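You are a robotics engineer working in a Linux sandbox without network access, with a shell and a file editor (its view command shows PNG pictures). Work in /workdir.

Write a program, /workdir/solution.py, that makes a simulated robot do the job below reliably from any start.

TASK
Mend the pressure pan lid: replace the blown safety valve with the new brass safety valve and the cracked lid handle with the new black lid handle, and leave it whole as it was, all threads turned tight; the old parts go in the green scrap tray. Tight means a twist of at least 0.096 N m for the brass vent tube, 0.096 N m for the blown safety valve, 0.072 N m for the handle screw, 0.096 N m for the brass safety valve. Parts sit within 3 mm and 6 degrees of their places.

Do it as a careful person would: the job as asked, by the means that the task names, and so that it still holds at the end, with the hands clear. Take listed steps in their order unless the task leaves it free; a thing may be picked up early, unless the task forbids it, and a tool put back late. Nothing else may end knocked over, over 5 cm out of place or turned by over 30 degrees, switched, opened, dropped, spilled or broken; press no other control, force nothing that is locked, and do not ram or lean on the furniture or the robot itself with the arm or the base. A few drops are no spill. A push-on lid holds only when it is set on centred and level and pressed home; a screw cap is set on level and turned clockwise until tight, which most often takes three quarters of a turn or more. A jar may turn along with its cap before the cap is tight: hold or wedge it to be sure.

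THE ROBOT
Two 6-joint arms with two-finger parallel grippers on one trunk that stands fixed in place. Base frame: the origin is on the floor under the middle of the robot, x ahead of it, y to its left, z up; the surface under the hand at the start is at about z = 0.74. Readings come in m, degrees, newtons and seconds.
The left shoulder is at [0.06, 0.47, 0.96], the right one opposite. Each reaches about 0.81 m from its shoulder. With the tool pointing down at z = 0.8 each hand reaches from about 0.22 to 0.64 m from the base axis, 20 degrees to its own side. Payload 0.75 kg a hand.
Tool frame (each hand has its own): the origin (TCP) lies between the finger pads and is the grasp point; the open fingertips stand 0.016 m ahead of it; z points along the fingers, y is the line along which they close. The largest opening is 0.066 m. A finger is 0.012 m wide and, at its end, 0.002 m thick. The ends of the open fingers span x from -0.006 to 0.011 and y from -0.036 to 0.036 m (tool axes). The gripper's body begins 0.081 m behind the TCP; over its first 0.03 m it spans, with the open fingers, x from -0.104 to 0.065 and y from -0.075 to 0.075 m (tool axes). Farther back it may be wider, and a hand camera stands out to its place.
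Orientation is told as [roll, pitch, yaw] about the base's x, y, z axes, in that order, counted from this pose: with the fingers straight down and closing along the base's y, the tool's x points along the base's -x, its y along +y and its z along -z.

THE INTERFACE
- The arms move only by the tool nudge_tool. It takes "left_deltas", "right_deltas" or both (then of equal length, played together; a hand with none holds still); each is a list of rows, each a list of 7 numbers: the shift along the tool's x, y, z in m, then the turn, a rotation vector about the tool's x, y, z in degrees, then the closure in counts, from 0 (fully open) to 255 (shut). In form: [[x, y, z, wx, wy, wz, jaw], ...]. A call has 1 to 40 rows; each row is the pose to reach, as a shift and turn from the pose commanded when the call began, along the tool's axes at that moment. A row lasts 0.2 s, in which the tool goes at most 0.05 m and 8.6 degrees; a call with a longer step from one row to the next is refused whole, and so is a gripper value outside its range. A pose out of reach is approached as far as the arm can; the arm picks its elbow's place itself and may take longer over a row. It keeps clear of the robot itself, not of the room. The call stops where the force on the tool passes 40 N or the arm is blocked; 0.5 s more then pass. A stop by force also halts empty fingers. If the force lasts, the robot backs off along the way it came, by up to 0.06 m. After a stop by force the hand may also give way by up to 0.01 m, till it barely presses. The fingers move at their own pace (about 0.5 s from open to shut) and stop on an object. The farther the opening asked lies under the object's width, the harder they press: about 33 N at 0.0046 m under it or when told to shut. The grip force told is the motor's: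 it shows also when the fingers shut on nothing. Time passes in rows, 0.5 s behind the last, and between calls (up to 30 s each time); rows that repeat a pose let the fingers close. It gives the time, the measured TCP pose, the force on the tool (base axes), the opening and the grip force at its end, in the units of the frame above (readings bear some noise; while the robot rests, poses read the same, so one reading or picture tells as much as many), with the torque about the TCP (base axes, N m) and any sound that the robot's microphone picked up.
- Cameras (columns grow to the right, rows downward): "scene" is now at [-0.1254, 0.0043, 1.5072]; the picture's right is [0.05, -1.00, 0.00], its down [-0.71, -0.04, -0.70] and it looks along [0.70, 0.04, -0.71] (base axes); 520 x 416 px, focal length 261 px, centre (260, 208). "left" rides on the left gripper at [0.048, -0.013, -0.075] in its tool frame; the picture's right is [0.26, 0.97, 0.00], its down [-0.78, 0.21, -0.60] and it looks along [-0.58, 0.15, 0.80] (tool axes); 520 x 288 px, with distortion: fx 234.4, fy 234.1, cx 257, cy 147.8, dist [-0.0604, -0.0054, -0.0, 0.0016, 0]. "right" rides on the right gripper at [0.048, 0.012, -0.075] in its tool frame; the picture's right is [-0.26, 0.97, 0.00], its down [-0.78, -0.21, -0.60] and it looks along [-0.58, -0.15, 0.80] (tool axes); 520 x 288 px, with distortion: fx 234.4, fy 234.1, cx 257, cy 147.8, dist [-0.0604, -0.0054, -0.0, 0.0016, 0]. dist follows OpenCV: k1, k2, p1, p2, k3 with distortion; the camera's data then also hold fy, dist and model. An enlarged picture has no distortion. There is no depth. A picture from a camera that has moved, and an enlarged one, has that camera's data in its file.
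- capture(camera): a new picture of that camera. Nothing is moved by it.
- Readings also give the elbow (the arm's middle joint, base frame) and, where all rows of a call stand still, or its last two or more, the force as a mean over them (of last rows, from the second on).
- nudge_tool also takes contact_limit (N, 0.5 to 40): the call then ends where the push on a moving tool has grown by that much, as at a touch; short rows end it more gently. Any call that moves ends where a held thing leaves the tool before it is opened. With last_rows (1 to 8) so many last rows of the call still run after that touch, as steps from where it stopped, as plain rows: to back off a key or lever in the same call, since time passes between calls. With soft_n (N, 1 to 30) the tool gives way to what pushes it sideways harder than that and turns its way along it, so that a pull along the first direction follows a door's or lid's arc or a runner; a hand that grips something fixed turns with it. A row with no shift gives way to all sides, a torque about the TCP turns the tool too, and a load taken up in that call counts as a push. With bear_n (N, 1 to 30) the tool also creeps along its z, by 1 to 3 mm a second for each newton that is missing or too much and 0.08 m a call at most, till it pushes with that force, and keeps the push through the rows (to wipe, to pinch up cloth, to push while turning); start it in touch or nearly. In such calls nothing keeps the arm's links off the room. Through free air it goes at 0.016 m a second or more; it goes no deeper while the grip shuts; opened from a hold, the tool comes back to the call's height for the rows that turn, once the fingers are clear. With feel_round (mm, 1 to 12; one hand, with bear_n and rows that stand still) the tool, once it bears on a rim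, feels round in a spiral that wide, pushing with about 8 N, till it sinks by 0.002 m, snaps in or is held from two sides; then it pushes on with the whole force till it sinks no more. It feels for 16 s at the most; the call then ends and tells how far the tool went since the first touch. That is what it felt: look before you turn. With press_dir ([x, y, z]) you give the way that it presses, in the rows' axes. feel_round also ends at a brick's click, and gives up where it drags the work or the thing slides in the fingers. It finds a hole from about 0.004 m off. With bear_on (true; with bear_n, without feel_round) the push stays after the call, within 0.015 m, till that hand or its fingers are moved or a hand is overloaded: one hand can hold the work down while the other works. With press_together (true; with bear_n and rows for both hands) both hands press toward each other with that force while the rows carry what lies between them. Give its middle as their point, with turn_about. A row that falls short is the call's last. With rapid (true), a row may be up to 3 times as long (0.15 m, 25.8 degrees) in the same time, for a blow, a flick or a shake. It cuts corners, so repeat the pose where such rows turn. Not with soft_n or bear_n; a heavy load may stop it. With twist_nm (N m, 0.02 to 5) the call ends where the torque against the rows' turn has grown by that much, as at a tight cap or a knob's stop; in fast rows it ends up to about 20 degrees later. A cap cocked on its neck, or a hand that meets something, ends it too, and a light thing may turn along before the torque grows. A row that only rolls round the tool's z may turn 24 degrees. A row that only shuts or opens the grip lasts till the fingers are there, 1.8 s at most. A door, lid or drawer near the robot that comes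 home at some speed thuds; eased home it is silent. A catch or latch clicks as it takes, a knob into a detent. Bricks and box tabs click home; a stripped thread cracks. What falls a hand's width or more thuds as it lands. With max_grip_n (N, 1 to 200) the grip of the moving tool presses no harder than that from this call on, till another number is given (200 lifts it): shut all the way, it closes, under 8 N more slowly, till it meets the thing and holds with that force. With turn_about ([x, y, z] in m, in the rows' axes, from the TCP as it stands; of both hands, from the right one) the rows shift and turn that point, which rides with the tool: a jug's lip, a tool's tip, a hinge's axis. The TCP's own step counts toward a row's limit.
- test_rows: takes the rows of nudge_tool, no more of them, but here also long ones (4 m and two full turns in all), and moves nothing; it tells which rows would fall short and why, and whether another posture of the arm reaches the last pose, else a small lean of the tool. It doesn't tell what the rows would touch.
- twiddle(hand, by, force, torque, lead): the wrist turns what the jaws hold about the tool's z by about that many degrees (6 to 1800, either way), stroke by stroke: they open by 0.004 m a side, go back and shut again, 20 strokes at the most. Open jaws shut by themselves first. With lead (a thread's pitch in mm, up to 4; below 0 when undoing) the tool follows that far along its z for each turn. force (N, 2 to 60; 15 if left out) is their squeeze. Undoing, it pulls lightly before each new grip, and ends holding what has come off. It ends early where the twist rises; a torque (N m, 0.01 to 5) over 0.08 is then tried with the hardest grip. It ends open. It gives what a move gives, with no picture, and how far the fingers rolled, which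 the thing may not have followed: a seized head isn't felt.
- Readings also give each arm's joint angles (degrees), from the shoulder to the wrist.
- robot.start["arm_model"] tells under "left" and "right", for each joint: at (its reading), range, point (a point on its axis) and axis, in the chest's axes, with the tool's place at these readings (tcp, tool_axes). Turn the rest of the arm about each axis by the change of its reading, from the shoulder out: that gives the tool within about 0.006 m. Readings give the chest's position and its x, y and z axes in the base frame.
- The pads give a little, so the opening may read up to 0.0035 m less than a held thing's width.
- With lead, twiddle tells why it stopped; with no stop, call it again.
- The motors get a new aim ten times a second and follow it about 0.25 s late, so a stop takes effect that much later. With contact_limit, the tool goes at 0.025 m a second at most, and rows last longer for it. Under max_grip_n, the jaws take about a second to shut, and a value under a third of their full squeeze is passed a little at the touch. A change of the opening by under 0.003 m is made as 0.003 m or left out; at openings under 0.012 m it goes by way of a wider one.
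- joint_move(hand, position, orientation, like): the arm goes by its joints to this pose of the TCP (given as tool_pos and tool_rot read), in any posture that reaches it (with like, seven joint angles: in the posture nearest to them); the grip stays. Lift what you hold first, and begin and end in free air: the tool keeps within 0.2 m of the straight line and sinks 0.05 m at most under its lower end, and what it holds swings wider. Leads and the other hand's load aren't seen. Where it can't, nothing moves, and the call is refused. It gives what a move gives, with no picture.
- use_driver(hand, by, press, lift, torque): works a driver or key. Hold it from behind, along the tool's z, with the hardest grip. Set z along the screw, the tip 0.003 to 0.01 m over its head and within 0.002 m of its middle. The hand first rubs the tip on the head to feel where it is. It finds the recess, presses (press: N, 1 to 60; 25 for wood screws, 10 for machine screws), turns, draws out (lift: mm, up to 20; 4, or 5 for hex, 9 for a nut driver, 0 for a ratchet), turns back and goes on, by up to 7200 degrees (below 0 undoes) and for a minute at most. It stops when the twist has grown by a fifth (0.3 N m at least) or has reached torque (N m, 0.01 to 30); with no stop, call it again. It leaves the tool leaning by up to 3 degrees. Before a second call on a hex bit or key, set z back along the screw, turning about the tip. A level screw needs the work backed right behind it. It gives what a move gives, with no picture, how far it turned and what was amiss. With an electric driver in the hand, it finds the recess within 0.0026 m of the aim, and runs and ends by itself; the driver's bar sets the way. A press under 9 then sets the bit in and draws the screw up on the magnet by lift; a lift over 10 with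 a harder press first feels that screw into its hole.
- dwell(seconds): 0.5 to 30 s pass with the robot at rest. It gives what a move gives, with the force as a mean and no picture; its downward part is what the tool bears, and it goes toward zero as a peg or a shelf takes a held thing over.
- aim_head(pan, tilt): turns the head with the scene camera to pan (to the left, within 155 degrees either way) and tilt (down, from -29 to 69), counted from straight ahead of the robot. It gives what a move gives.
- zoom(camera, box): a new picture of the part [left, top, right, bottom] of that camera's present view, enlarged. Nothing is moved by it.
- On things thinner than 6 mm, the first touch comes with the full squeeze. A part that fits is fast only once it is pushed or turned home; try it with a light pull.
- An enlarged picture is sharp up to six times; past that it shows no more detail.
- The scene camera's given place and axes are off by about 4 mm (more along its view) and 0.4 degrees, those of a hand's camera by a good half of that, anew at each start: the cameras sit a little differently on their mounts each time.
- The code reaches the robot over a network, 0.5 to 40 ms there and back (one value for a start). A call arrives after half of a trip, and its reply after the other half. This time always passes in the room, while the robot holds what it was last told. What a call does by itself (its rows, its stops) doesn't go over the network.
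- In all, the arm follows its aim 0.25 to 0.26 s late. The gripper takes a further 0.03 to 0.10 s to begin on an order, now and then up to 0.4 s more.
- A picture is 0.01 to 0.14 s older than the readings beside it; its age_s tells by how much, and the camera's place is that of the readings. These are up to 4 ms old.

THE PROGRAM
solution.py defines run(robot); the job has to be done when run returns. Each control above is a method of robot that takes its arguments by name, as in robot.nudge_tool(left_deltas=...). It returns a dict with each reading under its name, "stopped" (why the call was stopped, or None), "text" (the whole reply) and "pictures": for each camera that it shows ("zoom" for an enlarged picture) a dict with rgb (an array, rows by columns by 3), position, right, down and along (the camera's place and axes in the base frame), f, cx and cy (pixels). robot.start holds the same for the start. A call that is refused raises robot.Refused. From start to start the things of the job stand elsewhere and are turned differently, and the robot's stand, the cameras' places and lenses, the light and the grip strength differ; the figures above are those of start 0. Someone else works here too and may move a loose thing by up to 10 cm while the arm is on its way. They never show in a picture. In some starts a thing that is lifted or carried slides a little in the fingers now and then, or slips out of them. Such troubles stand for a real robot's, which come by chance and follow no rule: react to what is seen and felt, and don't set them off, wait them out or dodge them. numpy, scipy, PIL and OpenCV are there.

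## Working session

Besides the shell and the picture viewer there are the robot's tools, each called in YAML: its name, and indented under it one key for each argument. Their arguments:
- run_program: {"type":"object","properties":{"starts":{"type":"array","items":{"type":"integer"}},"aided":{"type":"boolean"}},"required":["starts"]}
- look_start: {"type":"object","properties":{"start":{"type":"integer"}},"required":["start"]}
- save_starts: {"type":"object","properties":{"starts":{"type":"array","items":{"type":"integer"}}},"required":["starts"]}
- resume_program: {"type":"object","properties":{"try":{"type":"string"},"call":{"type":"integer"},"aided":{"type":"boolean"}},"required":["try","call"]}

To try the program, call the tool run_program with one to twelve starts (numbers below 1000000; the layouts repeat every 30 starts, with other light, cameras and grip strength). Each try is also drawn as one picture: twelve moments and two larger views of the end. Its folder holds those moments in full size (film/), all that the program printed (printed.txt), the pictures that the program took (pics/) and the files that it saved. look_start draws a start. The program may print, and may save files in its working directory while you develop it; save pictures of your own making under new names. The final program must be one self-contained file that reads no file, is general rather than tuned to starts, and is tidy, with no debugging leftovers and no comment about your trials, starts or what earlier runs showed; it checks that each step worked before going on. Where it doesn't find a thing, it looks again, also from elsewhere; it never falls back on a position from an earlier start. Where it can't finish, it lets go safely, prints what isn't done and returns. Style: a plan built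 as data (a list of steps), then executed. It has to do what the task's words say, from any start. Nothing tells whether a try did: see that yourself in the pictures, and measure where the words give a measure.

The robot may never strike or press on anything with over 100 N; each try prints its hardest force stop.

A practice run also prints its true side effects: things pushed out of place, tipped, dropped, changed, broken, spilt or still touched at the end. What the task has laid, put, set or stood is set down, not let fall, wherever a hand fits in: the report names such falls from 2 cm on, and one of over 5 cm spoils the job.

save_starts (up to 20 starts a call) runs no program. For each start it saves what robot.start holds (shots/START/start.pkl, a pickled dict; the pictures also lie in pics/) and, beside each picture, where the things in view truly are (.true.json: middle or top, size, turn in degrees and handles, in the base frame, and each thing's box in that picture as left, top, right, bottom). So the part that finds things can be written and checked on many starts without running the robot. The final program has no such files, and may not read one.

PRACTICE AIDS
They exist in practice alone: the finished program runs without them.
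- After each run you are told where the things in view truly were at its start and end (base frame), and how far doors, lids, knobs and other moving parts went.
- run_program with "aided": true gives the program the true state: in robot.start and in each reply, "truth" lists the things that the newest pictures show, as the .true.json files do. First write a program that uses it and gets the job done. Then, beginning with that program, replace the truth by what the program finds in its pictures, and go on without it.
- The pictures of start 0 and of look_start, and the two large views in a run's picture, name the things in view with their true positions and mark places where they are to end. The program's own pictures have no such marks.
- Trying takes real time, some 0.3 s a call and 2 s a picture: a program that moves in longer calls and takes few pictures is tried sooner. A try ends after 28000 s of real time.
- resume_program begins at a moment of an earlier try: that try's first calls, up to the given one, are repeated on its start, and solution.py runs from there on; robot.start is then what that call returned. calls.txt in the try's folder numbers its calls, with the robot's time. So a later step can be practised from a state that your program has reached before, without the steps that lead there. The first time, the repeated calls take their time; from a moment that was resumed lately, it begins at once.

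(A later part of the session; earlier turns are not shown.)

run_program:
  starts: [60,61,62,64,67,69,72,73,78,79,97,65]
  aided: true

```text
start 60: the program ran to its end; ended at 1220 s after 744 calls; force stops 0; side effects: none; picture: runs/040_start60/film.png
truly, at the start (base frame, m): pressure pan lid middle [0.438, 0.129, 0.76], turned -87.0 degrees; black lid handle middle [0.442, 0.47, 0.773], turned -2.0 degrees; steel hand guard middle [0.442, 0.041, 0.801], turned -87.0 degrees; small whistle weight middle [0.437, 0.141, 0.802], turned -87.0 degrees; cracked lid handle middle [0.444, -0.003, 0.769], turned -87.0 degrees; scrap tray top [0.463, -0.25, 0.744], turned -79.0 degrees; cross screwdriver middle [0.437, 0.343, 0.759], turned -2.0 degrees; repair tray middle [0.439, 0.405, 0.76], turned -92.0 degrees; green scrap tray middle [0.463, -0.25, 0.755], turned -79.0 degrees
truly, at the end (base frame, m): pressure pan lid middle [0.385, 0.164, 0.76], turned -94.0 degrees; black lid handle middle [0.44, 0.47, 0.773], turned -2.0 degrees; steel hand guard middle [0.378, 0.076, 0.801], turned -93.0 degrees; small whistle weight middle [0.386, 0.175, 0.802], turned -94.0 degrees; handle screw middle [0.392, 0.319, 0.753], turned -146.0 degrees; blown safety valve middle [0.383, 0.129, 0.779], turned -94.0 degrees; cracked lid handle middle [0.375, 0.032, 0.769], turned -95.0 degrees; scrap tray top [0.463, -0.25, 0.744], turned -79.0 degrees; repair tray middle [0.437, 0.405, 0.76], turned -92.0 degrees; cross screwdriver middle [0.435, 0.343, 0.759], turned -2.0 degrees
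inject [('outer screw', 1, 0.6)]
Setback in 'stand the outer screw in the rack': the held thing left the tool (injected)
Setback in 'stand the outer screw in the rack': no hand finds a way to take the outer screw there
Setback in 'stand the outer screw in the rack': no hand finds a way to take the outer screw there
Setback in 'stand the outer screw in the rack': no hand finds a way to take the outer screw there
Setback in 'stand the outer screw in the rack': no hand finds a way to take the outer screw there
Setback in 'stand the outer screw in the rack': no hand finds a way to take the outer screw there
left: ['stand the outer screw in the rack'] real 3094

start 61: the program ran to its end; ended at 3338 s after 2264 calls; force stops 1, the hardest at 40 N; side effects: none; picture: runs/040_start61/film.png
truly, at the start (base frame, m): pressure pan lid middle [0.484, 0.082, 0.76], turned -119.0 degrees; black lid handle middle [0.471, 0.443, 0.773], turned 7.0 degrees; steel hand guard middle [0.441, 0.005, 0.801], turned -119.0 degrees; small whistle weight middle [0.489, 0.092, 0.802], turned -119.0 degrees; brass safety valve middle [0.53, 0.556, 0.749], turned 106.0 degrees; handle screw middle [0.447, 0.017, 0.785], turned -119.0 degrees; handle screw middle [0.436, -0.004, 0.785], turned -119.0 degrees; blown safety valve middle [0.467, 0.052, 0.779], turned -119.0 degrees; cracked lid handle middle [0.419, -0.034, 0.769], turned -119.0 degrees; scrap tray top [0.469, -0.243, 0.744], turned -87.0 degrees; cross screwdriver middle [0.486, 0.317, 0.759], turned 7.0 degrees; repair tray middle [0.479, 0.379, 0.76], turned -83.0 degrees; green scrap tray middle [0.469, -0.243, 0.755], turned -87.0 degrees
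truly, at the end (base frame, m): pressure pan lid middle [0.482, 0.077, 0.76], turned -121.0 degrees; black lid handle middle [0.414, -0.036, 0.769], turned -120.0 degrees; steel hand guard middle [0.435, 0.002, 0.801], turned -123.0 degrees; brass vent tube middle [0.488, 0.087, 0.787], turned -121.0 degrees; small whistle weight middle [0.488, 0.087, 0.802], turned -121.0 degrees; handle screw middle [0.443, 0.014, 0.785], turned -157.0 degrees; handle screw middle [0.431, -0.007, 0.785], turned -161.0 degrees; blown safety valve middle [0.424, -0.284, 0.753], turned -116.0 degrees; cracked lid handle middle [0.465, -0.223, 0.752], turned -177.0 degrees; scrap tray top [0.469, -0.243, 0.744], turned -87.0 degrees; repair tray middle [0.478, 0.379, 0.76], turned -83.0 degrees; cross screwdriver middle [0.485, 0.317, 0.759], turned 7.0 degrees
inject [('inner screw', 2, 0.3)]
Setback in 'stand the inner screw in its hole': the held thing left the tool (injected)
Setback in 'tighten the inner screw': the left arm stopped: stopped in row 1 (left hand): the force on the tool passed its limit at 40 N (the readings are from after the stop); the commanded pose is now the measured one
left: [] real 7311

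start 62: the program ran to its end; ended at 4446 s after 1638 calls; force stops 0; side effects: none; picture: runs/040_start62/film.png
truly, at the start (base frame, m): pressure pan lid middle [0.449, 0.103, 0.76], turned -117.0 degrees; black lid handle middle [0.456, 0.473, 0.773], turned -3.0 degrees; steel hand guard middle [0.408, 0.025, 0.801], turned -117.0 degrees; small whistle weight middle [0.454, 0.114, 0.802], turned -117.0 degrees; handle screw middle [0.415, 0.037, 0.785], turned -117.0 degrees; handle screw middle [0.404, 0.016, 0.785], turned -117.0 degrees; cracked lid handle middle [0.388, -0.014, 0.769], turned -117.0 degrees; scrap tray top [0.442, -0.237, 0.744], turned -82.0 degrees; cross screwdriver middle [0.45, 0.346, 0.759], turned -3.0 degrees; green scrap tray middle [0.442, -0.237, 0.755], turned -82.0 degrees; repair tray middle [0.453, 0.408, 0.76], turned -93.0 degrees; pan lid leaflet middle [0.773, 0.088, 0.873], turned -93.0 degrees
truly, at the end (base frame, m): pressure pan lid middle [0.415, 0.122, 0.76], turned -122.0 degrees; black lid handle middle [0.455, 0.472, 0.773], turned -3.0 degrees; steel hand guard middle [0.509, 0.395, 0.755], turned 177.0 degrees; small whistle weight middle [0.421, 0.132, 0.802], turned -122.0 degrees; handle screw middle [0.382, 0.412, 0.755], turned -130.0 degrees; handle screw middle [0.423, 0.409, 0.755], turned 86.0 degrees; cracked lid handle middle [0.251, 0.069, 0.764], turned -123.0 degrees; scrap tray top [0.442, -0.237, 0.744], turned -82.0 degrees; repair tray middle [0.452, 0.407, 0.76], turned -93.0 degrees; cross screwdriver middle [0.449, 0.345, 0.759], turned -3.0 degrees
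inject [('outer screw', 2, 0.55)]
Setback in 'lay the cracked handle in the scrap tray': the right arm stopped: stopped in row 1 (right hand): the held thing left the tool; the commanded pose is now the measured one
Setback in 'lay the cracked handle in the scrap tray': the cracked handle is nowhere to be seen
Setback in 'lay the cracked handle in the scrap tray': the cracked handle is nowhere to be seen
Setback in 'lay the cracked handle in the scrap tray': the cracked handle is nowhere to be seen
Setback in 'lay the cracked handle in the scrap tray': the cracked handle is nowhere to be seen
Setback in 'lay the cracked handle in the scrap tray': the cracked handle is nowhere to be seen
left: ['lay the cracked handle in the scrap tray'] real 7089

start 64: the program ran to its end; ended at 2940 s after 1822 calls; force stops 0; side effects: none; picture: runs/040_start64/film.png
truly, at the start (base frame, m): pressure pan lid middle [0.443, 0.067, 0.76], turned -122.0 degrees; black lid handle middle [0.512, 0.435, 0.773], turned 2.0 degrees; steel hand guard middle [0.396, -0.008, 0.801], turned -122.0 degrees; small whistle weight middle [0.449, 0.076, 0.802], turned -122.0 degrees; brass safety valve middle [0.37, 0.38, 0.753], turned -92.0 degrees; handle screw middle [0.403, 0.003, 0.785], turned -122.0 degrees; handle screw middle [0.391, -0.017, 0.785], turned -122.0 degrees; cracked lid handle middle [0.373, -0.046, 0.769], turned -122.0 degrees; scrap tray top [0.53, -0.25, 0.744], turned -89.0 degrees; cross screwdriver middle [0.517, 0.308, 0.759], turned 2.0 degrees; green scrap tray middle [0.53, -0.25, 0.755], turned -89.0 degrees; repair tray middle [0.514, 0.37, 0.76], turned -88.0 degrees
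truly, at the end (base frame, m): pressure pan lid middle [0.439, 0.072, 0.76], turned -121.0 degrees; black lid handle middle [0.373, -0.042, 0.769], turned -120.0 degrees; steel hand guard middle [0.394, -0.004, 0.801], turned -120.0 degrees; brass vent tube middle [0.445, 0.082, 0.787], turned -121.0 degrees; small whistle weight middle [0.445, 0.082, 0.802], turned -121.0 degrees; handle screw middle [0.401, 0.008, 0.785], turned -120.0 degrees; handle screw middle [0.389, -0.012, 0.785], turned -152.0 degrees; blown safety valve middle [0.422, -0.217, 0.753], turned -149.0 degrees; cracked lid handle middle [0.524, -0.269, 0.752], turned 179.0 degrees; scrap tray top [0.53, -0.251, 0.744], turned -89.0 degrees; repair tray middle [0.514, 0.365, 0.76], turned -87.0 degrees
inject [('new valve', 1, 0.6)]
Setback in 'stand the new valve in its hole': the held thing left the tool (injected)
Setback in 'stand the inner screw in its hole': the inner screw does not go into its place
left: [] real 6090

start 67: the program ran to its end; ended at 2028 s after 933 calls; force stops 0; side effects: none; picture: runs/040_start67/film.png
truly, at the start (base frame, m): pressure pan lid middle [0.421, 0.051, 0.76], turned -119.0 degrees; black lid handle middle [0.399, 0.408, 0.773], turned 0.0 degrees; steel hand guard middle [0.378, -0.026, 0.801], turned -119.0 degrees; small whistle weight middle [0.426, 0.061, 0.802], turned -119.0 degrees; brass safety valve middle [0.404, 0.475, 0.749], turned -7.0 degrees; handle screw middle [0.385, -0.014, 0.785], turned -119.0 degrees; handle screw middle [0.373, -0.035, 0.785], turned -119.0 degrees; cracked lid handle middle [0.357, -0.065, 0.769], turned -119.0 degrees; scrap tray top [0.425, -0.293, 0.744], turned -90.0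 degrees; green scrap tray middle [0.425, -0.293, 0.755], turned -90.0 degrees; cross screwdriver middle [0.399, 0.281, 0.759], turned 0.0 degrees; repair tray middle [0.399, 0.343, 0.76], turned -90.0 degrees
truly, at the end (base frame, m): pressure pan lid middle [0.356, 0.087, 0.76], turned -113.0 degrees; black lid handle middle [0.396, 0.409, 0.773], turned 0.0 degrees; steel hand guard middle [0.313, 0.009, 0.801], turned -113.0 degrees; small whistle weight middle [0.36, 0.098, 0.802], turned -113.0 degrees; blown safety valve middle [0.342, 0.056, 0.779], turned -113.0 degrees; cracked lid handle middle [0.302, -0.034, 0.769], turned -114.0 degrees; scrap tray top [0.425, -0.293, 0.744], turned -90.0 degrees; repair tray middle [0.395, 0.344, 0.76], turned -90.0 degrees; cross screwdriver middle [0.395, 0.282, 0.759], turned 0.0 degrees; green scrap tray middle [0.425, -0.293, 0.755], turned -90.0 degrees
inject [('blown valve', 1, 0.4)]
Setback in 'lay the guard in the repair tray': the left arm stopped: stopped in row 3 (left hand): the held thing left the tool; the commanded pose is now the measured one
Setback in 'lay the guard in the repair tray': the guard is not where it was
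Setback in 'lay the guard in the repair tray': no hand finds a way to take the guard there
Setback in 'lay the guard in the repair tray': no hand finds a way to take the guard there
Setback in 'lay the guard in the repair tray': no hand finds a way to take the guard there
Setback in 'lay the guard in the repair tray': no hand finds a way to take the guard there
left: ['lay the guard in the repair tray'] real 5069

start 69: the program ran to its end; ended at 3605 s after 2046 calls; force stops 1, the hardest at 40 N; side effects: none; picture: runs/040_start69/film.png
truly, at the start (base frame, m): pressure pan lid middle [0.471, 0.181, 0.76], turned -70.0 degrees; black lid handle middle [0.499, 0.513, 0.773], turned -1.0 degrees; steel hand guard middle [0.502, 0.098, 0.801], turned -70.0 degrees; brass vent tube middle [0.467, 0.192, 0.787], turned -70.0 degrees; small whistle weight middle [0.467, 0.192, 0.802], turned -70.0 degrees; brass safety valve middle [0.447, 0.574, 0.749], turned 134.0 degrees; cracked lid handle middle [0.517, 0.057, 0.769], turned -70.0 degrees; scrap tray top [0.487, -0.151, 0.744], turned -90.0 degrees; green scrap tray middle [0.487, -0.151, 0.755], turned -90.0 degrees; cross screwdriver middle [0.498, 0.386, 0.759], turned -1.0 degrees; repair tray middle [0.499, 0.448, 0.76], turned -91.0 degrees
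truly, at the end (base frame, m): pressure pan lid middle [0.466, 0.18, 0.76], turned -72.0 degrees; black lid handle middle [0.507, 0.054, 0.769], turned -71.0 degrees; steel hand guard middle [0.493, 0.096, 0.801], turned -72.0 degrees; small whistle weight middle [0.462, 0.191, 0.802], turned -72.0 degrees; handle screw middle [0.489, 0.109, 0.785], turned -52.0 degrees; handle screw middle [0.497, 0.086, 0.785], turned 61.0 degrees; blown safety valve middle [0.397, -0.115, 0.753], turned -60.0 degrees; cracked lid handle middle [0.484, -0.173, 0.752], turned 180.0 degrees; scrap tray top [0.487, -0.151, 0.744], turned -90.0 degrees; repair tray middle [0.498, 0.448, 0.76], turned -91.0 degrees; cross screwdriver middle [0.497, 0.386, 0.759], turned -1.0 degrees
inject [('cracked handle', 1, 0.45)]
Setback in 'lay the cracked handle in the scrap tray': the held thing left the tool (injected)
Setback in 'lay the cracked handle in the scrap tray': the cracked handle is not where it was
Setback in 'screw the outer screw in': the outer screw does not go in
left: [] real 7551

start 72: the program ran to its end; ended at 2986 s after 1942 calls; force stops 0; side effects: none; picture: runs/040_start72/film.png
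truly, at the start (base frame, m): pressure pan lid middle [0.51, 0.13, 0.76], turned -126.0 degrees; black lid handle middle [0.563, 0.482, 0.773], turned 1.0 degrees; steel hand guard middle [0.458, 0.058, 0.801], turned -126.0 degrees; small whistle weight middle [0.516, 0.139, 0.802], turned -126.0 degrees; brass safety valve middle [0.365, 0.355, 0.749], turned -165.0 degrees; cracked lid handle middle [0.432, 0.022, 0.769], turned -126.0 degrees; scrap tray top [0.531, -0.251, 0.744], turned -100.0 degrees; cross screwdriver middle [0.566, 0.355, 0.759], turned 1.0 degrees
truly, at the end (base frame, m): pressure pan lid middle [0.5, 0.126, 0.76], turned -125.0 degrees; black lid handle middle [0.424, 0.018, 0.769], turned -125.0 degrees; steel hand guard middle [0.45, 0.053, 0.801], turned -124.0 degrees; brass vent tube middle [0.507, 0.136, 0.787], turned -125.0 degrees; small whistle weight middle [0.507, 0.136, 0.802], turned -125.0 degrees; handle screw middle [0.458, 0.065, 0.785], turned -165.0 degrees; handle screw middle [0.444, 0.046, 0.785], turned 132.0 degrees; blown safety valve middle [0.435, -0.189, 0.753], turned -70.0 degrees; cracked lid handle middle [0.511, -0.265, 0.752], turned 171.0 degrees; scrap tray top [0.531, -0.251, 0.744], turned -100.0 degrees; repair tray middle [0.555, 0.418, 0.76], turned -89.0 degrees
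inject [('new handle', 1, 0.55)]
Setback in 'put the new handle on': the held thing left the tool (injected)
Setback in 'stand the inner screw in its hole': the inner screw does not go into its place
left: [] real 6316

start 73: the program ran to its end; ended at 5546 s after 6001 calls; force stops 0; side effects: none; picture: runs/040_start73/film.png
truly, at the start (base frame, m): pressure pan lid middle [0.411, 0.093, 0.76], turned -115.0 degrees; black lid handle middle [0.458, 0.483, 0.773], turned -3.0 degrees; steel hand guard middle [0.374, 0.013, 0.801], turned -115.0 degrees; small whistle weight middle [0.416, 0.103, 0.802], turned -115.0 degrees; brass safety valve middle [0.301, 0.504, 0.762], turned -115.0 degrees; handle screw middle [0.38, 0.026, 0.785], turned -115.0 degrees; handle screw middle [0.369, 0.004, 0.785], turned -115.0 degrees; cracked lid handle middle [0.355, -0.027, 0.769], turned -115.0 degrees; scrap tray top [0.449, -0.248, 0.744], turned -89.0 degrees; green scrap tray middle [0.449, -0.248, 0.755], turned -89.0 degrees; cross screwdriver middle [0.451, 0.356, 0.759], turned -3.0 degrees; repair tray middle [0.454, 0.418, 0.76], turned -93.0 degrees
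truly, at the end (base frame, m): pressure pan lid middle [0.398, 0.106, 0.76], turned -120.0 degrees; black lid handle middle [0.332, -0.009, 0.769], turned -120.0 degrees; steel hand guard middle [0.513, 0.402, 0.745], turned -94.0 degrees; small whistle weight middle [0.404, 0.116, 0.802], turned -120.0 degrees; blown safety valve middle [0.403, -0.285, 0.753], turned 1.0 degrees; cracked lid handle middle [0.443, -0.225, 0.752], turned -179.0 degrees; scrap tray top [0.449, -0.248, 0.744], turned -89.0 degrees; repair tray middle [0.453, 0.418, 0.76], turned -93.0 degrees; cross screwdriver middle [0.45, 0.357, 0.759], turned -3.0 degrees
inject [('guard', 1, 0.45)]
Setback in 'lay the guard in the repair tray': the left arm stopped: stopped in row 3 (left hand): the held thing left the tool; the commanded pose is now the measured one
Setback in 'lay the guard in the repair tray': the guard is nowhere to be seen
Setback in 'lay the guard in the repair tray': the guard is nowhere to be seen
Setback in 'lay the guard in the repair tray': the guard is nowhere to be seen
Setback in 'lay the guard in the repair tray': the guard is not where it was
Setback in 'put the guard on': no hand finds a way to take the guard there
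Setback in 'put the guard on': no hand finds a way to take the guard there
Setback in 'put the guard on': no hand finds a way to take the guard there
Setback in 'put the guard on': no hand finds a way to take the guard there
Setback in 'put the guard on': no hand finds a way to take the guard there
Setback in 'put the guard on': no hand finds a way to take the guard there
left: ['put the guard on'] real 9190

start 78: the program ran to its end; ended at 830 s after 496 calls; force stops 0; side effects: none; picture: runs/040_start78/film.png
truly, at the start (base frame, m): pressure pan lid middle [0.398, 0.109, 0.76], turned -106.0 degrees; black lid handle middle [0.449, 0.469, 0.773], turned 5.0 degrees; steel hand guard middle [0.374, 0.024, 0.801], turned -106.0 degrees; small whistle weight middle [0.401, 0.12, 0.802], turned -106.0 degrees; brass safety valve middle [0.403, 0.527, 0.749], turned -3.0 degrees; handle screw middle [0.378, 0.037, 0.785], turned -106.0 degrees; handle screw middle [0.371, 0.014, 0.785], turned -106.0 degrees; cracked lid handle middle [0.361, -0.018, 0.769], turned -106.0 degrees; scrap tray top [0.424, -0.234, 0.744], turned -93.0 degrees; cross screwdriver middle [0.46, 0.343, 0.759], turned 5.0 degrees; repair tray middle [0.454, 0.405, 0.76], turned -85.0 degrees; green scrap tray middle [0.424, -0.234, 0.755], turned -93.0 degrees; pan lid leaflet middle [0.767, 0.088, 0.873], turned -99.0 degrees
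truly, at the end (base frame, m): pressure pan lid middle [0.382, 0.125, 0.76], turned -112.0 degrees; black lid handle middle [0.449, 0.469, 0.773], turned 5.0 degrees; steel hand guard middle [0.349, 0.043, 0.801], turned -109.0 degrees; brass vent tube middle [0.386, 0.136, 0.787], turned -112.0 degrees; small whistle weight middle [0.386, 0.136, 0.802], turned -112.0 degrees; handle screw middle [0.378, 0.373, 0.747], turned -168.0 degrees; blown safety valve middle [0.369, 0.093, 0.779], turned -112.0 degrees; cracked lid handle middle [0.332, 0.003, 0.769], turned -112.0 degrees; scrap tray top [0.424, -0.234, 0.744], turned -93.0 degrees; repair tray middle [0.454, 0.405, 0.76], turned -85.0 degrees; cross screwdriver middle [0.46, 0.343, 0.759], turned 5.0 degrees
inject [('inner screw', 1, 0.85)]
Setback in 'stand the inner screw in the rack': the held thing left the tool (injected)
Setback in 'stand the inner screw in the rack': no hand finds a way to take the inner screw there
Setback in 'stand the inner screw in the rack': no hand finds a way to take the inner screw there
Setback in 'stand the inner screw in the rack': no hand finds a way to take the inner screw there
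Setback in 'stand the inner screw in the rack': no hand finds a way to take the inner screw there
Setback in 'stand the inner screw in the rack': no hand finds a way to take the inner screw there
left: ['stand the inner screw in the rack'] real 2041

start 79: the program ran to its end; ended at 2578 s after 1590 calls; force stops 0; side effects: none; picture: runs/040_start79/film.png
truly, at the start (base frame, m): pressure pan lid middle [0.446, 0.127, 0.76], turned -84.0 degrees; black lid handle middle [0.446, 0.458, 0.773], turned 1.0 degrees; steel hand guard middle [0.456, 0.039, 0.801], turned -84.0 degrees; small whistle weight middle [0.445, 0.138, 0.802], turned -84.0 degrees; brass safety valve middle [0.523, 0.533, 0.749], turned 121.0 degrees; handle screw middle [0.454, 0.053, 0.785], turned -84.0 degrees; handle screw middle [0.457, 0.029, 0.785], turned -84.0 degrees; cracked lid handle middle [0.461, -0.005, 0.769], turned -84.0 degrees; scrap tray top [0.447, -0.228, 0.744], turned -92.0 degrees; cross screwdriver middle [0.448, 0.331, 0.759], turned 1.0 degrees; green scrap tray middle [0.447, -0.228, 0.755], turned -92.0 degrees; repair tray middle [0.447, 0.393, 0.76], turned -89.0 degrees; pan lid leaflet middle [0.759, 0.095, 0.873], turned -98.0 degrees
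truly, at the end (base frame, m): pressure pan lid middle [0.439, 0.126, 0.76], turned -84.0 degrees; black lid handle middle [0.454, -0.005, 0.769], turned -84.0 degrees; steel hand guard middle [0.449, 0.038, 0.801], turned -84.0 degrees; small whistle weight middle [0.438, 0.137, 0.802], turned -84.0 degrees; handle screw middle [0.447, 0.052, 0.785], turned -101.0 degrees; handle screw middle [0.449, 0.028, 0.785], turned -73.0 degrees; blown safety valve middle [0.49, -0.252, 0.753], turned -4.0 degrees; cracked lid handle middle [0.462, -0.208, 0.752], turned -2.0 degrees; scrap tray top [0.447, -0.228, 0.744], turned -92.0 degrees; repair tray middle [0.448, 0.394, 0.76], turned -89.0 degrees; cross screwdriver middle [0.449, 0.332, 0.759], turned 1.0 degrees
inject []
left: [] real 5522

start 97: the program ran to its end; ended at 2570 s after 1570 calls; force stops 0; side effects: none; picture: runs/040_start97/film.png
truly, at the start (base frame, m): pressure pan lid middle [0.421, 0.051, 0.76], turned -119.0 degrees; black lid handle middle [0.399, 0.408, 0.773], turned 0.0 degrees; steel hand guard middle [0.378, -0.026, 0.801], turned -119.0 degrees; small whistle weight middle [0.426, 0.061, 0.802], turned -119.0 degrees; brass safety valve middle [0.404, 0.475, 0.749], turned -7.0 degrees; handle screw middle [0.385, -0.014, 0.785], turned -119.0 degrees; handle screw middle [0.373, -0.035, 0.785], turned -119.0 degrees; cracked lid handle middle [0.357, -0.065, 0.769], turned -119.0 degrees; scrap tray top [0.425, -0.293, 0.744], turned -90.0 degrees; cross screwdriver middle [0.399, 0.281, 0.759], turned 0.0 degrees; green scrap tray middle [0.425, -0.293, 0.755], turned -90.0 degrees; repair tray middle [0.399, 0.343, 0.76], turned -90.0 degrees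; pan lid leaflet middle [0.728, 0.012, 0.873], turned -90.0 degrees
truly, at the end (base frame, m): pressure pan lid middle [0.415, 0.048, 0.76], turned -119.0 degrees; black lid handle middle [0.351, -0.067, 0.769], turned -118.0 degrees; steel hand guard middle [0.371, -0.028, 0.801], turned -121.0 degrees; brass vent tube middle [0.421, 0.058, 0.787], turned -119.0 degrees; small whistle weight middle [0.421, 0.058, 0.802], turned -119.0 degrees; handle screw middle [0.379, -0.017, 0.785], turned -140.0 degrees; handle screw middle [0.367, -0.038, 0.785], turned 134.0 degrees; blown safety valve middle [0.35, -0.328, 0.753], turned -61.0 degrees; cracked lid handle middle [0.423, -0.267, 0.752], turned 179.0 degrees; scrap tray top [0.425, -0.293, 0.744], turned -90.0 degrees; repair tray middle [0.399, 0.343, 0.76], turned -90.0 degrees; cross screwdriver middle [0.399, 0.281, 0.759], turned 0.0 degrees
inject []
left: [] real 5485

start 65: the program ran to its end; ended at 2572 s after 1838 calls; force stops 0; side effects: none; picture: runs/040_start65/film.png
truly, at the start (base frame, m): pressure pan lid middle [0.421, 0.212, 0.76], turned -87.0 degrees; black lid handle middle [0.46, 0.572, 0.773], turned -2.0 degrees; steel hand guard middle [0.425, 0.124, 0.801], turned -87.0 degrees; brass vent tube middle [0.42, 0.223, 0.787], turned -87.0 degrees; small whistle weight middle [0.42, 0.223, 0.802], turned -87.0 degrees; brass safety valve middle [0.312, 0.429, 0.753], turned -100.0 degrees; handle screw middle [0.424, 0.138, 0.785], turned -87.0 degrees; handle screw middle [0.425, 0.114, 0.785], turned -87.0 degrees; cracked lid handle middle [0.427, 0.08, 0.769], turned -87.0 degrees; scrap tray top [0.437, -0.151, 0.744], turned -87.0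 degrees; green scrap tray middle [0.437, -0.151, 0.755], turned -87.0 degrees; cross screwdriver middle [0.456, 0.445, 0.759], turned -2.0 degrees
truly, at the end (base frame, m): pressure pan lid middle [0.416, 0.204, 0.76], turned -87.0 degrees; black lid handle middle [0.422, 0.073, 0.769], turned -87.0 degrees; steel hand guard middle [0.42, 0.116, 0.801], turned -86.0 degrees; small whistle weight middle [0.416, 0.216, 0.802], turned -87.0 degrees; handle screw middle [0.419, 0.13, 0.785], turned -58.0 degrees; handle screw middle [0.421, 0.106, 0.785], turned 28.0 degrees; blown safety valve middle [0.447, -0.185, 0.753], turned -57.0 degrees; cracked lid handle middle [0.424, -0.13, 0.752], turned -177.0 degrees; scrap tray top [0.437, -0.151, 0.744], turned -87.0 degrees; repair tray middle [0.462, 0.508, 0.76], turned -92.0 degrees; cross screwdriver middle [0.459, 0.446, 0.759], turned -2.0 degrees
inject []
Setback in 'stand the new valve in its hole': the new valve is not where it was
left: [] real 5971
```

```bash
cd /workdir; for r in 040_start62 040_start67 040_start73; do echo == $r; n=$(grep -m1 'left the tool; the' runs/$r/log.txt | cut -d' ' -f1 | tr -d '#'); awk -v n=$n '{k=substr($1,2)+0} k>n-12 && k<=n+14' runs/$r/log.txt | grep -v 'meets_body\|settle\|line_up' | cut -c1-185 | head -32; done
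```

```text
== 040_start62
#604     sink 2 left 0.1 xyz [328.1  -7.9 776.1] F [-2.9 -4.2  2.3]
#605     grip r 0.0 29.6 32.7
#607   refit r cracked handle 0.88 n306 w0 moved [ 0.1 -0.1 -0.5  0.4 -0.1  0. ] on right [-165.7   -0.5   70.8] y0 t0 TRUE 343 11 791 y-124 t1
#607  PUT right cracked handle scrap tray [130.   20.8 -47.2] 180 cost 0.3 lean 6 open 45 q [34. 37. 90.  2. 59. 23.]
#609 STOPPED stopped in row 1 (right hand): the held thing left the tool; the commanded pose is now the measured one
#609 >>> Setback in 'lay the cracked handle in the scrap tray': the right arm stopped: stopped in row 1 (right hand): the held thing left the tool; the commanded pose is now the measure
#610     bear 0 xyz [332.4 -17.9 809.4] F [-0.7 -1.6 -0.6]
#611     plumb off -0.9 F [ 4.3  5.8 -4.4]
#612     grip r 0.0 0.0 22.9
#612   SET DOWN cracked handle 3 None True
#613     bear 0 xyz [332.9 -17.9 820.3] F [ 0.6  1.2 -0.9]
#614     grip r 0.014 14.0 0.1
#615     plumb off -1.8 F [ 3.1  4.9 -3.8]
#615 SEARCH cracked handle [([251.0, 69.0, 764.0], 171)]
#618    travel r 2 to [ 279.8 -549.8 1064. ] miss [-0.4 -1.5  0.1 -0.6  1.   0. ]
#620    travel l 5 to [362.4  40.8 847.8] miss [-1.2 -2.1  1.6 -0.7  0.3 -0.3]
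#622   sight l lid 0.47 n383 w0 [-4.1 -1.2  2.2  0.4 -0.1 -0.3] offs [ 0.2  0.3 -0.3 -3.1  0.8  0.8] at 424 138 y-122.1 TRUE 415 122 760 y-122 t0 3.6s
#622   refit l cracked handle 0.22 n629 w0 moved [ 0.  0. -0. -0.  0.  0.] on lid [-0.5  3.4 -0.6] y-3 t0 TRUE 251 69 764 y-123 t171
#622   is_at cracked handle lid False
== 040_start67
#481     sink 2 left -0.6 xyz [316.2 -15.1 797.6] F [-4.6  7.8  1.1]
#482     grip l 0.0 32.9 32.6
#484   refit l guard 0.77 n367 w0 moved [-0.2 -0.5 -0.6 -1.  -0.3  2.1] on left [-129.4   -5.8   52.4] y2 t1 TRUE 318 7 823 y-115 t0
#484  PUT left guard repair tray [ 30.  90. -46.] -90 cost 0.5 lean 9 open 48 q [ 19.  29. 111.  13.  39. 105.]
#485 STOPPED stopped in row 3 (left hand): the held thing left the tool; the commanded pose is now the measured one
#485 >>> Setback in 'lay the guard in the repair tray': the left arm stopped: stopped in row 3 (left hand): the held thing left the tool; the commanded pose is now the measured one
#486     bear 0 xyz [314.1 -14.9 845.4] F [-1.2  2.4 -1.8]
#487     plumb off -2.6 F [ 1.2 -2.  -4.2]
#488     grip l 0.0 0.0 24.1
#488   SET DOWN guard 3 None True
#488 SEARCH guard [([313.0, 4.0, 801.0], 0)]
#491    travel l 2 to [ 280.   549.9 1064. ] miss [-1.3 -2.1  0.4  0.4  0.8  0.5]
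#499   guesses 494 [320.   2.] 1.26@335,13 1.17@334,5 1.02@364,48
#499   guesses 495 [ 320. -221.] 1.00@297,-125 1.00@277,-113 0.77@255,-137
#499   guesses 496 [543.   2.] 0.71@430,1 0.66@476,108 0.59@491,103
#499   guesses 497 [320. 225.] 1.01@348,283 1.01@288,219 0.92@236,252
#499   guesses 498 [ 543. -221.] 0.86@539,-231 0.78@563,-195 0.65@432,-206
#499   guesses 499 [543. 225.] 0.95@443,291 0.92@511,239 0.89@452,213
== 040_start73
#484     plumb off -1.4 F [-6.9  8.5  0. ]
#490     sink 1 left -0.4 xyz [355.5  19.2 797.1] F [-2.4  5.   1.5]
#491     grip l 0.0 32.8 32.5
#493   refit l guard 0.81 n321 w0 moved [-1.8 -0.2  1.   0.2 -0.8  2.3] on left [-121.    -6.    73.7] y2 t1 TRUE 361 35 821 y-119 t1
#494 STOPPED stopped in row 3 (left hand): the held thing left the tool; the commanded pose is now the measured one
#494 >>> Setback in 'lay the guard in the repair tray': the left arm stopped: stopped in row 3 (left hand): the held thing left the tool; the commanded pose is now the measured one
#495     bear 0 xyz [352.9  23.4 844.1] F [-3.6  5.6 -1.5]
#496     plumb off -2.8 F [ 3.7 -5.9 -3.9]
#497     grip l 0.0 0.0 25.2
#497   SET DOWN guard 3 None True
#497 SEARCH guard [([359.0, 33.0, 801.0], 0)]
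#500    travel l 2 to [ 280.1  550.  1064. ] miss [-0.2 -2.1 -0.5  0.9  1.1  0. ]
#508   guesses 503 [360.9  38.2] 1.22@375,48 1.10@373,41 1.03@358,9
#508   guesses 504 [ 360.9 -184.8] 1.03@301,-77 0.88@254,-270 0.87@323,-87
#508   guesses 505 [583.9  38.2] 0.63@468,144 0.62@475,32 0.60@515,134
#508   guesses 506 [360.9 261.2] 0.79@400,295 0.79@315,300 0.79@341,299
#508   guesses 507 [ 583.9 -184.8] 0.71@570,-145 0.71@580,-167 0.71@619,-173
#508   guesses 508 [583.9 261.2] 0.80@557,308 0.72@530,287 0.72@490,289
```

```bash
cd /workdir; wc src/*.py; cat src/65_find.py
```

```text
   213   1016   7922 src/10_geom.py
   289   2143  16426 src/20_vision.py
    76    689   4513 src/30_models.py
   416   2475  20651 src/40_arm.py
   154   1124   7852 src/50_things.py
   223   1588  12963 src/60_bench.py
   243   1744  14852 src/65_find.py
   464   2870  24151 src/70_handling.py
   324   1923  16000 src/80_job.py
    65    341   2842 src/90_plan.py
  2467  15913 128172 total


# ---------------------------------------------------------------- finding things

Trial = namedtuple("Trial", "score place tilt")
NOTHING = Trial(0.0, None, None)
HEAD_POSES = ((10, 52), (32, 47), (-18, 56))
FLAT_ON_TABLE = doubts((10 * MM, 10 * MM, 5 * MM), (0.3, 0.3, 4))


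def likeness(view, thing, place, others=()):
    """How much what a picture shows at a place is like a part: by its colour, and by those of its edges
    that aren't edges of the other things."""
    outline, body = Outline(view, thing.kind.model, place, others), carry(place, thing.kind.body)
    shown = view.inside(view.project(body), 1) & ~hidden(view.eye, body, [other[:2] for other in others], 0.0)
    if len(outline.points) < 8 or not shown.any():
        return 0.0
    colour = tinted(view.read(view.smooth, view.project(body[None, shown])), thing.tint).mean()
    (pixels, along, _), weights = outline.in_picture(place), outline.weights.copy()
    for model, where, margin in others[1:]:
        theirs, tangents, _ = Outline(view, model, where, others[:1], spacing=2.0, most=2000).in_picture(where)
        near = np.linalg.norm(pixels[:, None] - theirs, axis=2) < 1.5 + 1.2 * margin * view.scale(body[0])
        weights[(near & (np.abs(along @ tangents.T) > 0.9)).any(1)] = 0.0
    ways = np.eye(4)[np.round(np.arctan2(along[:, 1], along[:, 0]) * 4 / np.pi).astype(int) % 4]
    whole = outline.weights @ ways + 1e-9
    edges = np.average((outline.evidence(place) * weights) @ ways / np.maximum(weights @ ways, 0.7 * whole),
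                       weights=np.minimum(whole, 0.12 * whole.sum()))
    return edges * min(colour / 0.45, 1.0) * min(shown.mean() / 0.42, 1.0)


class Finder(Bench):
    """Finds the trays and the lid with the head camera, and loose parts with any camera."""

    def overview(self, pan, tilt):
        for arm in self.arms:
            self.park(arm)
        self.link.call("aim_head", pan=pan, tilt=tilt)
        return View(self.link.picture("scene"))

    def locate(self, base):
        """Find a tray or the lid: roughly in the whole picture, then in enlarged ones."""
        about, fits = np.array([0.0, 0.0, 0.02]), []
        base.lost = True
        for head in HEAD_POSES:
            wide, model = self.overview(*head), self.whole(base)[1]
            top, guesses = wide.from_above(np.array([0.48, 0.12, TABLE]) + about, 0.75, 3 * MM), []
            for y in (-0.22, 0.12, 0.46):
                trials = [flat(0.48, y, TABLE, yaw) for yaw in range(0, 180 if base is self.scrap else 360, 5)]
                guesses += seek(top, model, trials, 0.2, about, grain=6 * MM, keep=2, level=True)
            others = [other for other in self.known() if other in self.bases]
            for _, place in sorted(guesses, key=lambda guess: -guess[0]):
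                if all(gap(place, other.place)[0] > 0.1 for other in others):
                    view = View(self.link.enlarged("scene", wide, carry(place, base.kind.middle), 0.36))
                    fits.append(find([view], model, place, FLAT_ON_TABLE, about, []))
                    if fits[-1].score > 0.65:
                        break
            best = max(fits, key=score_of, default=Fit(None))
            if best.score > (FAIR if head == HEAD_POSES[-1] else GOOD):
                base.seat, base.lost, base.viewer = flat(*best.place[:2, 3], TABLE, yaw_of(best.place)), False, None
                return
        raise Trouble(f"the {base.name} is nowhere to be seen")

    def map_table(self):
        """Find the table's near and left edge: the first long straight ones beyond the things. Behind them and
        to their right, only a little more room is counted on."""
        view = self.overview(*HEAD_POSES[0])
        corners = np.vstack([carry(base.place, base.kind.points) for base in self.bases]) * (1, 1, 0) + TABLE * UP
        low, high = corners.min(0), corners.max(0)
        edges = [(1, 0, -high[0] - 0.03), (0, -1, low[1] - 0.1)]
        for bearing, corner, span in ((180, low, low[1] - high[1]),
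                                      (90, (low[0], high[1], TABLE), low[0] - high[0] - 0.25)):
            normals = np.array([turn((0, 0, bearing + angle))[:, 0] for angle in np.arange(-5, 5.1, 0.5)])
            starts = corner + np.arange(-0.03, 0.25, 0.003)[:, None] * turn((0, 0, bearing))[:, 0]
            lines = (np.cross(UP, normals)[:, None] * np.linspace(0, span, 50)[:, None]).reshape(-1, 3)
            colour = view.read(view.smooth, view.project(starts[:, None] + lines))
            tone = tone_of(colour).reshape(len(starts), len(normals), -1, 3)
            contrast = np.quantile(np.abs(tone[2:] - tone[:-2]).mean(3), 0.15, axis=2)
            first = np.append(np.flatnonzero(contrast.max(1) > 0.08), 12)[0]
            step, angle = np.unravel_index(contrast[:first + 4].argmax(), contrast.shape)
            edges.append((*normals[angle, :2], -normals[angle] @ starts[step + 1]))
        self.edges = np.array(edges)

    def coloured(self, view, thing):
        """Where a picture shows a part's colour on the table, but for the other things of that colour."""
        mask = tinted(view.smooth, thing.tint)
        ground = view.at_height(np.argwhere(mask)[:, ::-1], TABLE)
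        others = [(other.kind.model, other.place) for other in self.known(thing) if other.tint is thing.tint]
        mask[mask.copy()] = (self.brink(ground) > -0.01) & ~hidden(view.eye, ground, others, 2 * MM)
        return mask

    def guesses(self, view, thing, postures, middle, half):
        """Where round a point of the table a picture shows something like a part, as scores and points."""
        kind = thing.kind
        grain = np.clip(kind.size / 24, MM, 5 * MM)
        top = view.from_above(middle + 0.01 * UP, half + kind.size, grain / 1.02)
        trials = [pose(middle + 2 * MM * UP) @ place for place in kind.turned(postures)]
        guesses, mask = [], self.coloured(top, thing)
        for score, place in seek(top, kind.model, trials, half, kind.middle, grain=grain, keep=12, level=True,
                                 apart=min(kind.size / 2, 0.04), patch=(kind.body, mask)):
            point = self.landing(view.eye, carry(place, kind.middle))
            place = pose(point - carry(place, kind.middle)) @ place
            seen = fit([view], kind.model, place, doubts(3 * MM, 12), kind.middle, start=2 * grain)
            guesses.append((score + (seen.score + likeness(view, thing, seen.place)) / 2, point))
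        return guesses

    def landing(self, eye, point):
        """Where on a line of sight a thing lies that would have its middle at `point` on the bare table."""
        ray, height = (eye - point) / (eye - point)[2], point[2] - TABLE - 2 * MM
        feet = point - height * UP + ray * np.arange(0, 0.055, 0.002)[:, None]
        inside = np.min([solid.depth(feet) for solid in self.solids()], axis=0) < 0
        return feet[np.append(inside, False).argmin()] + height * UP

    def scans(self, thing, last):
        """Batches of guesses from the head camera and the hand cameras: first round a place, then everywhere."""
        kind = thing.kind
        half, postures = (0.1, [kind.rests, kind.leans]) if kind.thread else (0.1 + kind.size / 4, [kind.rests])
        grid = [last * (1, 1, 0) + (2 * half * x, 2 * half * y, TABLE) for x, y in product(range(-2, 3), range(-5, 6))]
        grid = sorted((p for p in grid if self.brink(p[None])[0] > -0.8 * half), key=lambda p: np.linalg.norm(p - last))
        near = [p for p in grid if np.linalg.norm(p - last) < 3.1 * half]
        for head, tiles, swept in zip(HEAD_POSES, (near, grid), (near, grid[len(near):])):
            wide = self.overview(*head)
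            views = [View(self.link.enlarged("scene", wide, tile, 2.2 * half + kind.size)) for tile in tiles]
            for some in postures:
                yield [guess for view, tile in zip(views, tiles)
                       for guess in self.guesses(view, thing, some, tile, half)]
            for tile in swept:
                arm = self.nearest_arm(tile)
                tool = self.vantage(arm, tile - 0.06 * unit((tile - arm.chain.points[0]) * (1, 1, 0)), 0.2)
                if arm.strain(tool) < np.inf:
                    self.travel(arm, tool, 0.066)
                    yield self.guesses(arm.views(tile, 2.4 * half)[0], thing, sum(postures, []), tile, half)

    def candidates(self, thing):
        """Points to look at closely for a part: the best guesses of each scan, and ever farther round where it was."""
        last, pitch = self.tray.focus if thing.seat is None else thing.focus, 0.04 + thing.kind.size / 6
        steps = sorted(product(range(-3, 4), repeat=2), key=np.linalg.norm) if thing.seat is not None else []
        tiles = [(last[0] + pitch * x, last[1] + pitch * y, TABLE + 2 * MM + thing.kind.size / 6) for x, y in steps]
        tiles, pool, tried = [self.landing(tile + UP, np.array(tile)) for tile in tiles], [], []
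        pull = 2 if steps else 0.6

        def fresh(point):
            return (self.brink(point[None])[0] > -0.01 and not self.twin_at(thing, point)
                    and all(np.linalg.norm(point - other) > 0.015 for other in tried))

        for count, guesses in enumerate(self.scans(thing, last)):
            pool = sorted(pool + guesses, key=lambda guess: pull * np.linalg.norm(guess[1] - last) - guess[0])
            likely = (point for score, point in pool if score > max(1.02 - 0.1 * count, 0.75))
            for point in chain(islice(filter(fresh, likely), 2), filter(fresh, tiles[9 * count:9 * count + 9])):
                tried.append(point)
                yield point

    def identify(self, thing, point):
        """Look from two sides whether a part lies near a point, and how. Resting is likelier than leaning."""
        arm, kind = self.nearest_arm(point), thing.kind
        grain, trials = np.clip(kind.size / 40, 0.5 * MM, 3 * MM), None
        if arm.learnt_at is None:
            self.visit(arm, min(self.bases, key=lambda base: arm.distance(base.focus)))
        for side in (0, 70):
            height = 0.06 + kind.size / 3
            tool = min((self.vantage(arm, point, height, turned) for turned in (side, -side)), key=arm.strain)
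            if arm.strain(tool) == np.inf:
                return NOTHING
            self.travel(arm, tool, 0.06)
            if self.under(point):
                self.sight(arm, arm.views(point, 0.2), self.under(point), point)
            views, others = arm.views(point, kind.size + (0.025 if trials else 0.055)), self.hiders(arm, point, thing)
            solids = self.solids(thing, self.things["screwdriver"])

            def trial(method, place, tilt, slack):
                doubt = doubts(slack, (tilt, tilt, 8), place[:3, :3].T)
                seen = method(views, kind.model, place, doubt, kind.middle, others)
                return Trial(seen.score, seen.place, tilt)

            def weighed(one):
                floats = abs(clearance(solids, carry(one.place, kind.points), 0.03))
                misses = sum(np.linalg.norm(carry(one.place, kind.middle) - miss) < 0.012 for miss in thing.misses)
                score = np.sqrt(one.score * likeness(views[0], thing, one.place, others)) + 0.05 * (one.tilt < 5)
                return one._replace(score=score - max(floats - 6 * MM, 0.0) / 0.04 - 0.1 * misses)

            if trials:
                pairs = [(old, weighed(trial(find, old.place, old.tilt, 3 * MM))) for old in trials if old.score > FAIR]
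                trials = [new._replace(score=0.4 * old.score + 0.6 * new.score) for old, new in pairs]
            else:
                trials, patch = [], (kind.body, self.coloured(views[0], thing))
                for postures, tilt in ((kind.rests, 2.5), (kind.leans, 9.0)):
                    fits = []
                    for posture in postures:
                        fan = [pose(point - carry(place, kind.middle)) @ place for place in kind.turned([posture])]
                        peaks = seek(views[0], kind.model, fan, 0.024 + kind.size / 10, kind.middle, others, grain,
                                     level=True, patch=patch)
                        fits += [trial(fit, place, tilt, 6 * MM) for _, place in peaks]
                    trials += sorted((weighed(one) for one in fits if one.score > FAIR), key=score_of)[-3:]
            best = max(trials, key=score_of, default=NOTHING)
            if best.score < 0.5 or self.twin_at(thing, carry(best.place, kind.middle)):
                return NOTHING
            point = carry(best.place, kind.middle)
        return best

    def under(self, point):
        """The tray or lid that a point lies over, or None."""
        for base in self.known():
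            local = carry(inv(base.place), point)
            if base in self.bases and base.kind.model[0].depth(np.array([[*local[:2], 5 * MM]]))[0] < 0:
                return base
        return None

    def twin_at(self, thing, point):
        """Whether another part of the same kind is known to lie at a point."""
        return any(other.kind is thing.kind and np.linalg.norm(carry(other.place, thing.kind.middle) - point) < 0.01
                   for other in self.known(thing))

    def is_at(self, thing, holder, seat):
        """Go and see whether a part is at a seat."""
        thing.holder, thing.seat, thing.lost = holder, seat, False
        arm = self.nearest_arm(thing.focus)
        try:
            views = self.visit(arm, thing)
        except Lost:
            if thing.lost:
                return False
            thing.lost = True
            raise
        others = self.hiders(arm, thing.focus, thing)
        misses = sum(np.linalg.norm(carry(thing.place, thing.kind.middle) - miss) < 0.012 for miss in thing.misses)
        thing.lost = max(likeness(view, thing, thing.place, others) for view in views) < 0.45 + 0.1 * misses
        return not thing.lost

    def search(self, thing):
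        """Find a part: first at the seats where it was or was to go, then anywhere. The longer it takes,
        the poorer a likeness will do."""
        last = thing.holder, thing.seat
        near = [hint for hint in thing.hints if gap(Spot(hint[0], []).place(hint[1]), thing.place)[0] < 0.05]
        for holder, seat in near:
            if self.is_at(thing, holder, seat):
                return
        (thing.holder, thing.seat), thing.lost, thing.hints, best = last, True, [], NOTHING
        for count, point in enumerate(self.candidates(thing)):
            best = max(best, self.identify(thing, point), key=score_of)
            if best.score > max(0.71 - 0.004 * count, 0.56):
                thing.put(self.under(carry(best.place, thing.kind.middle)), best.place)
                thing.lost, thing.seen, thing.viewer = False, True, None
                return
        raise Trouble(f"the {thing.name} is nowhere to be seen")
```

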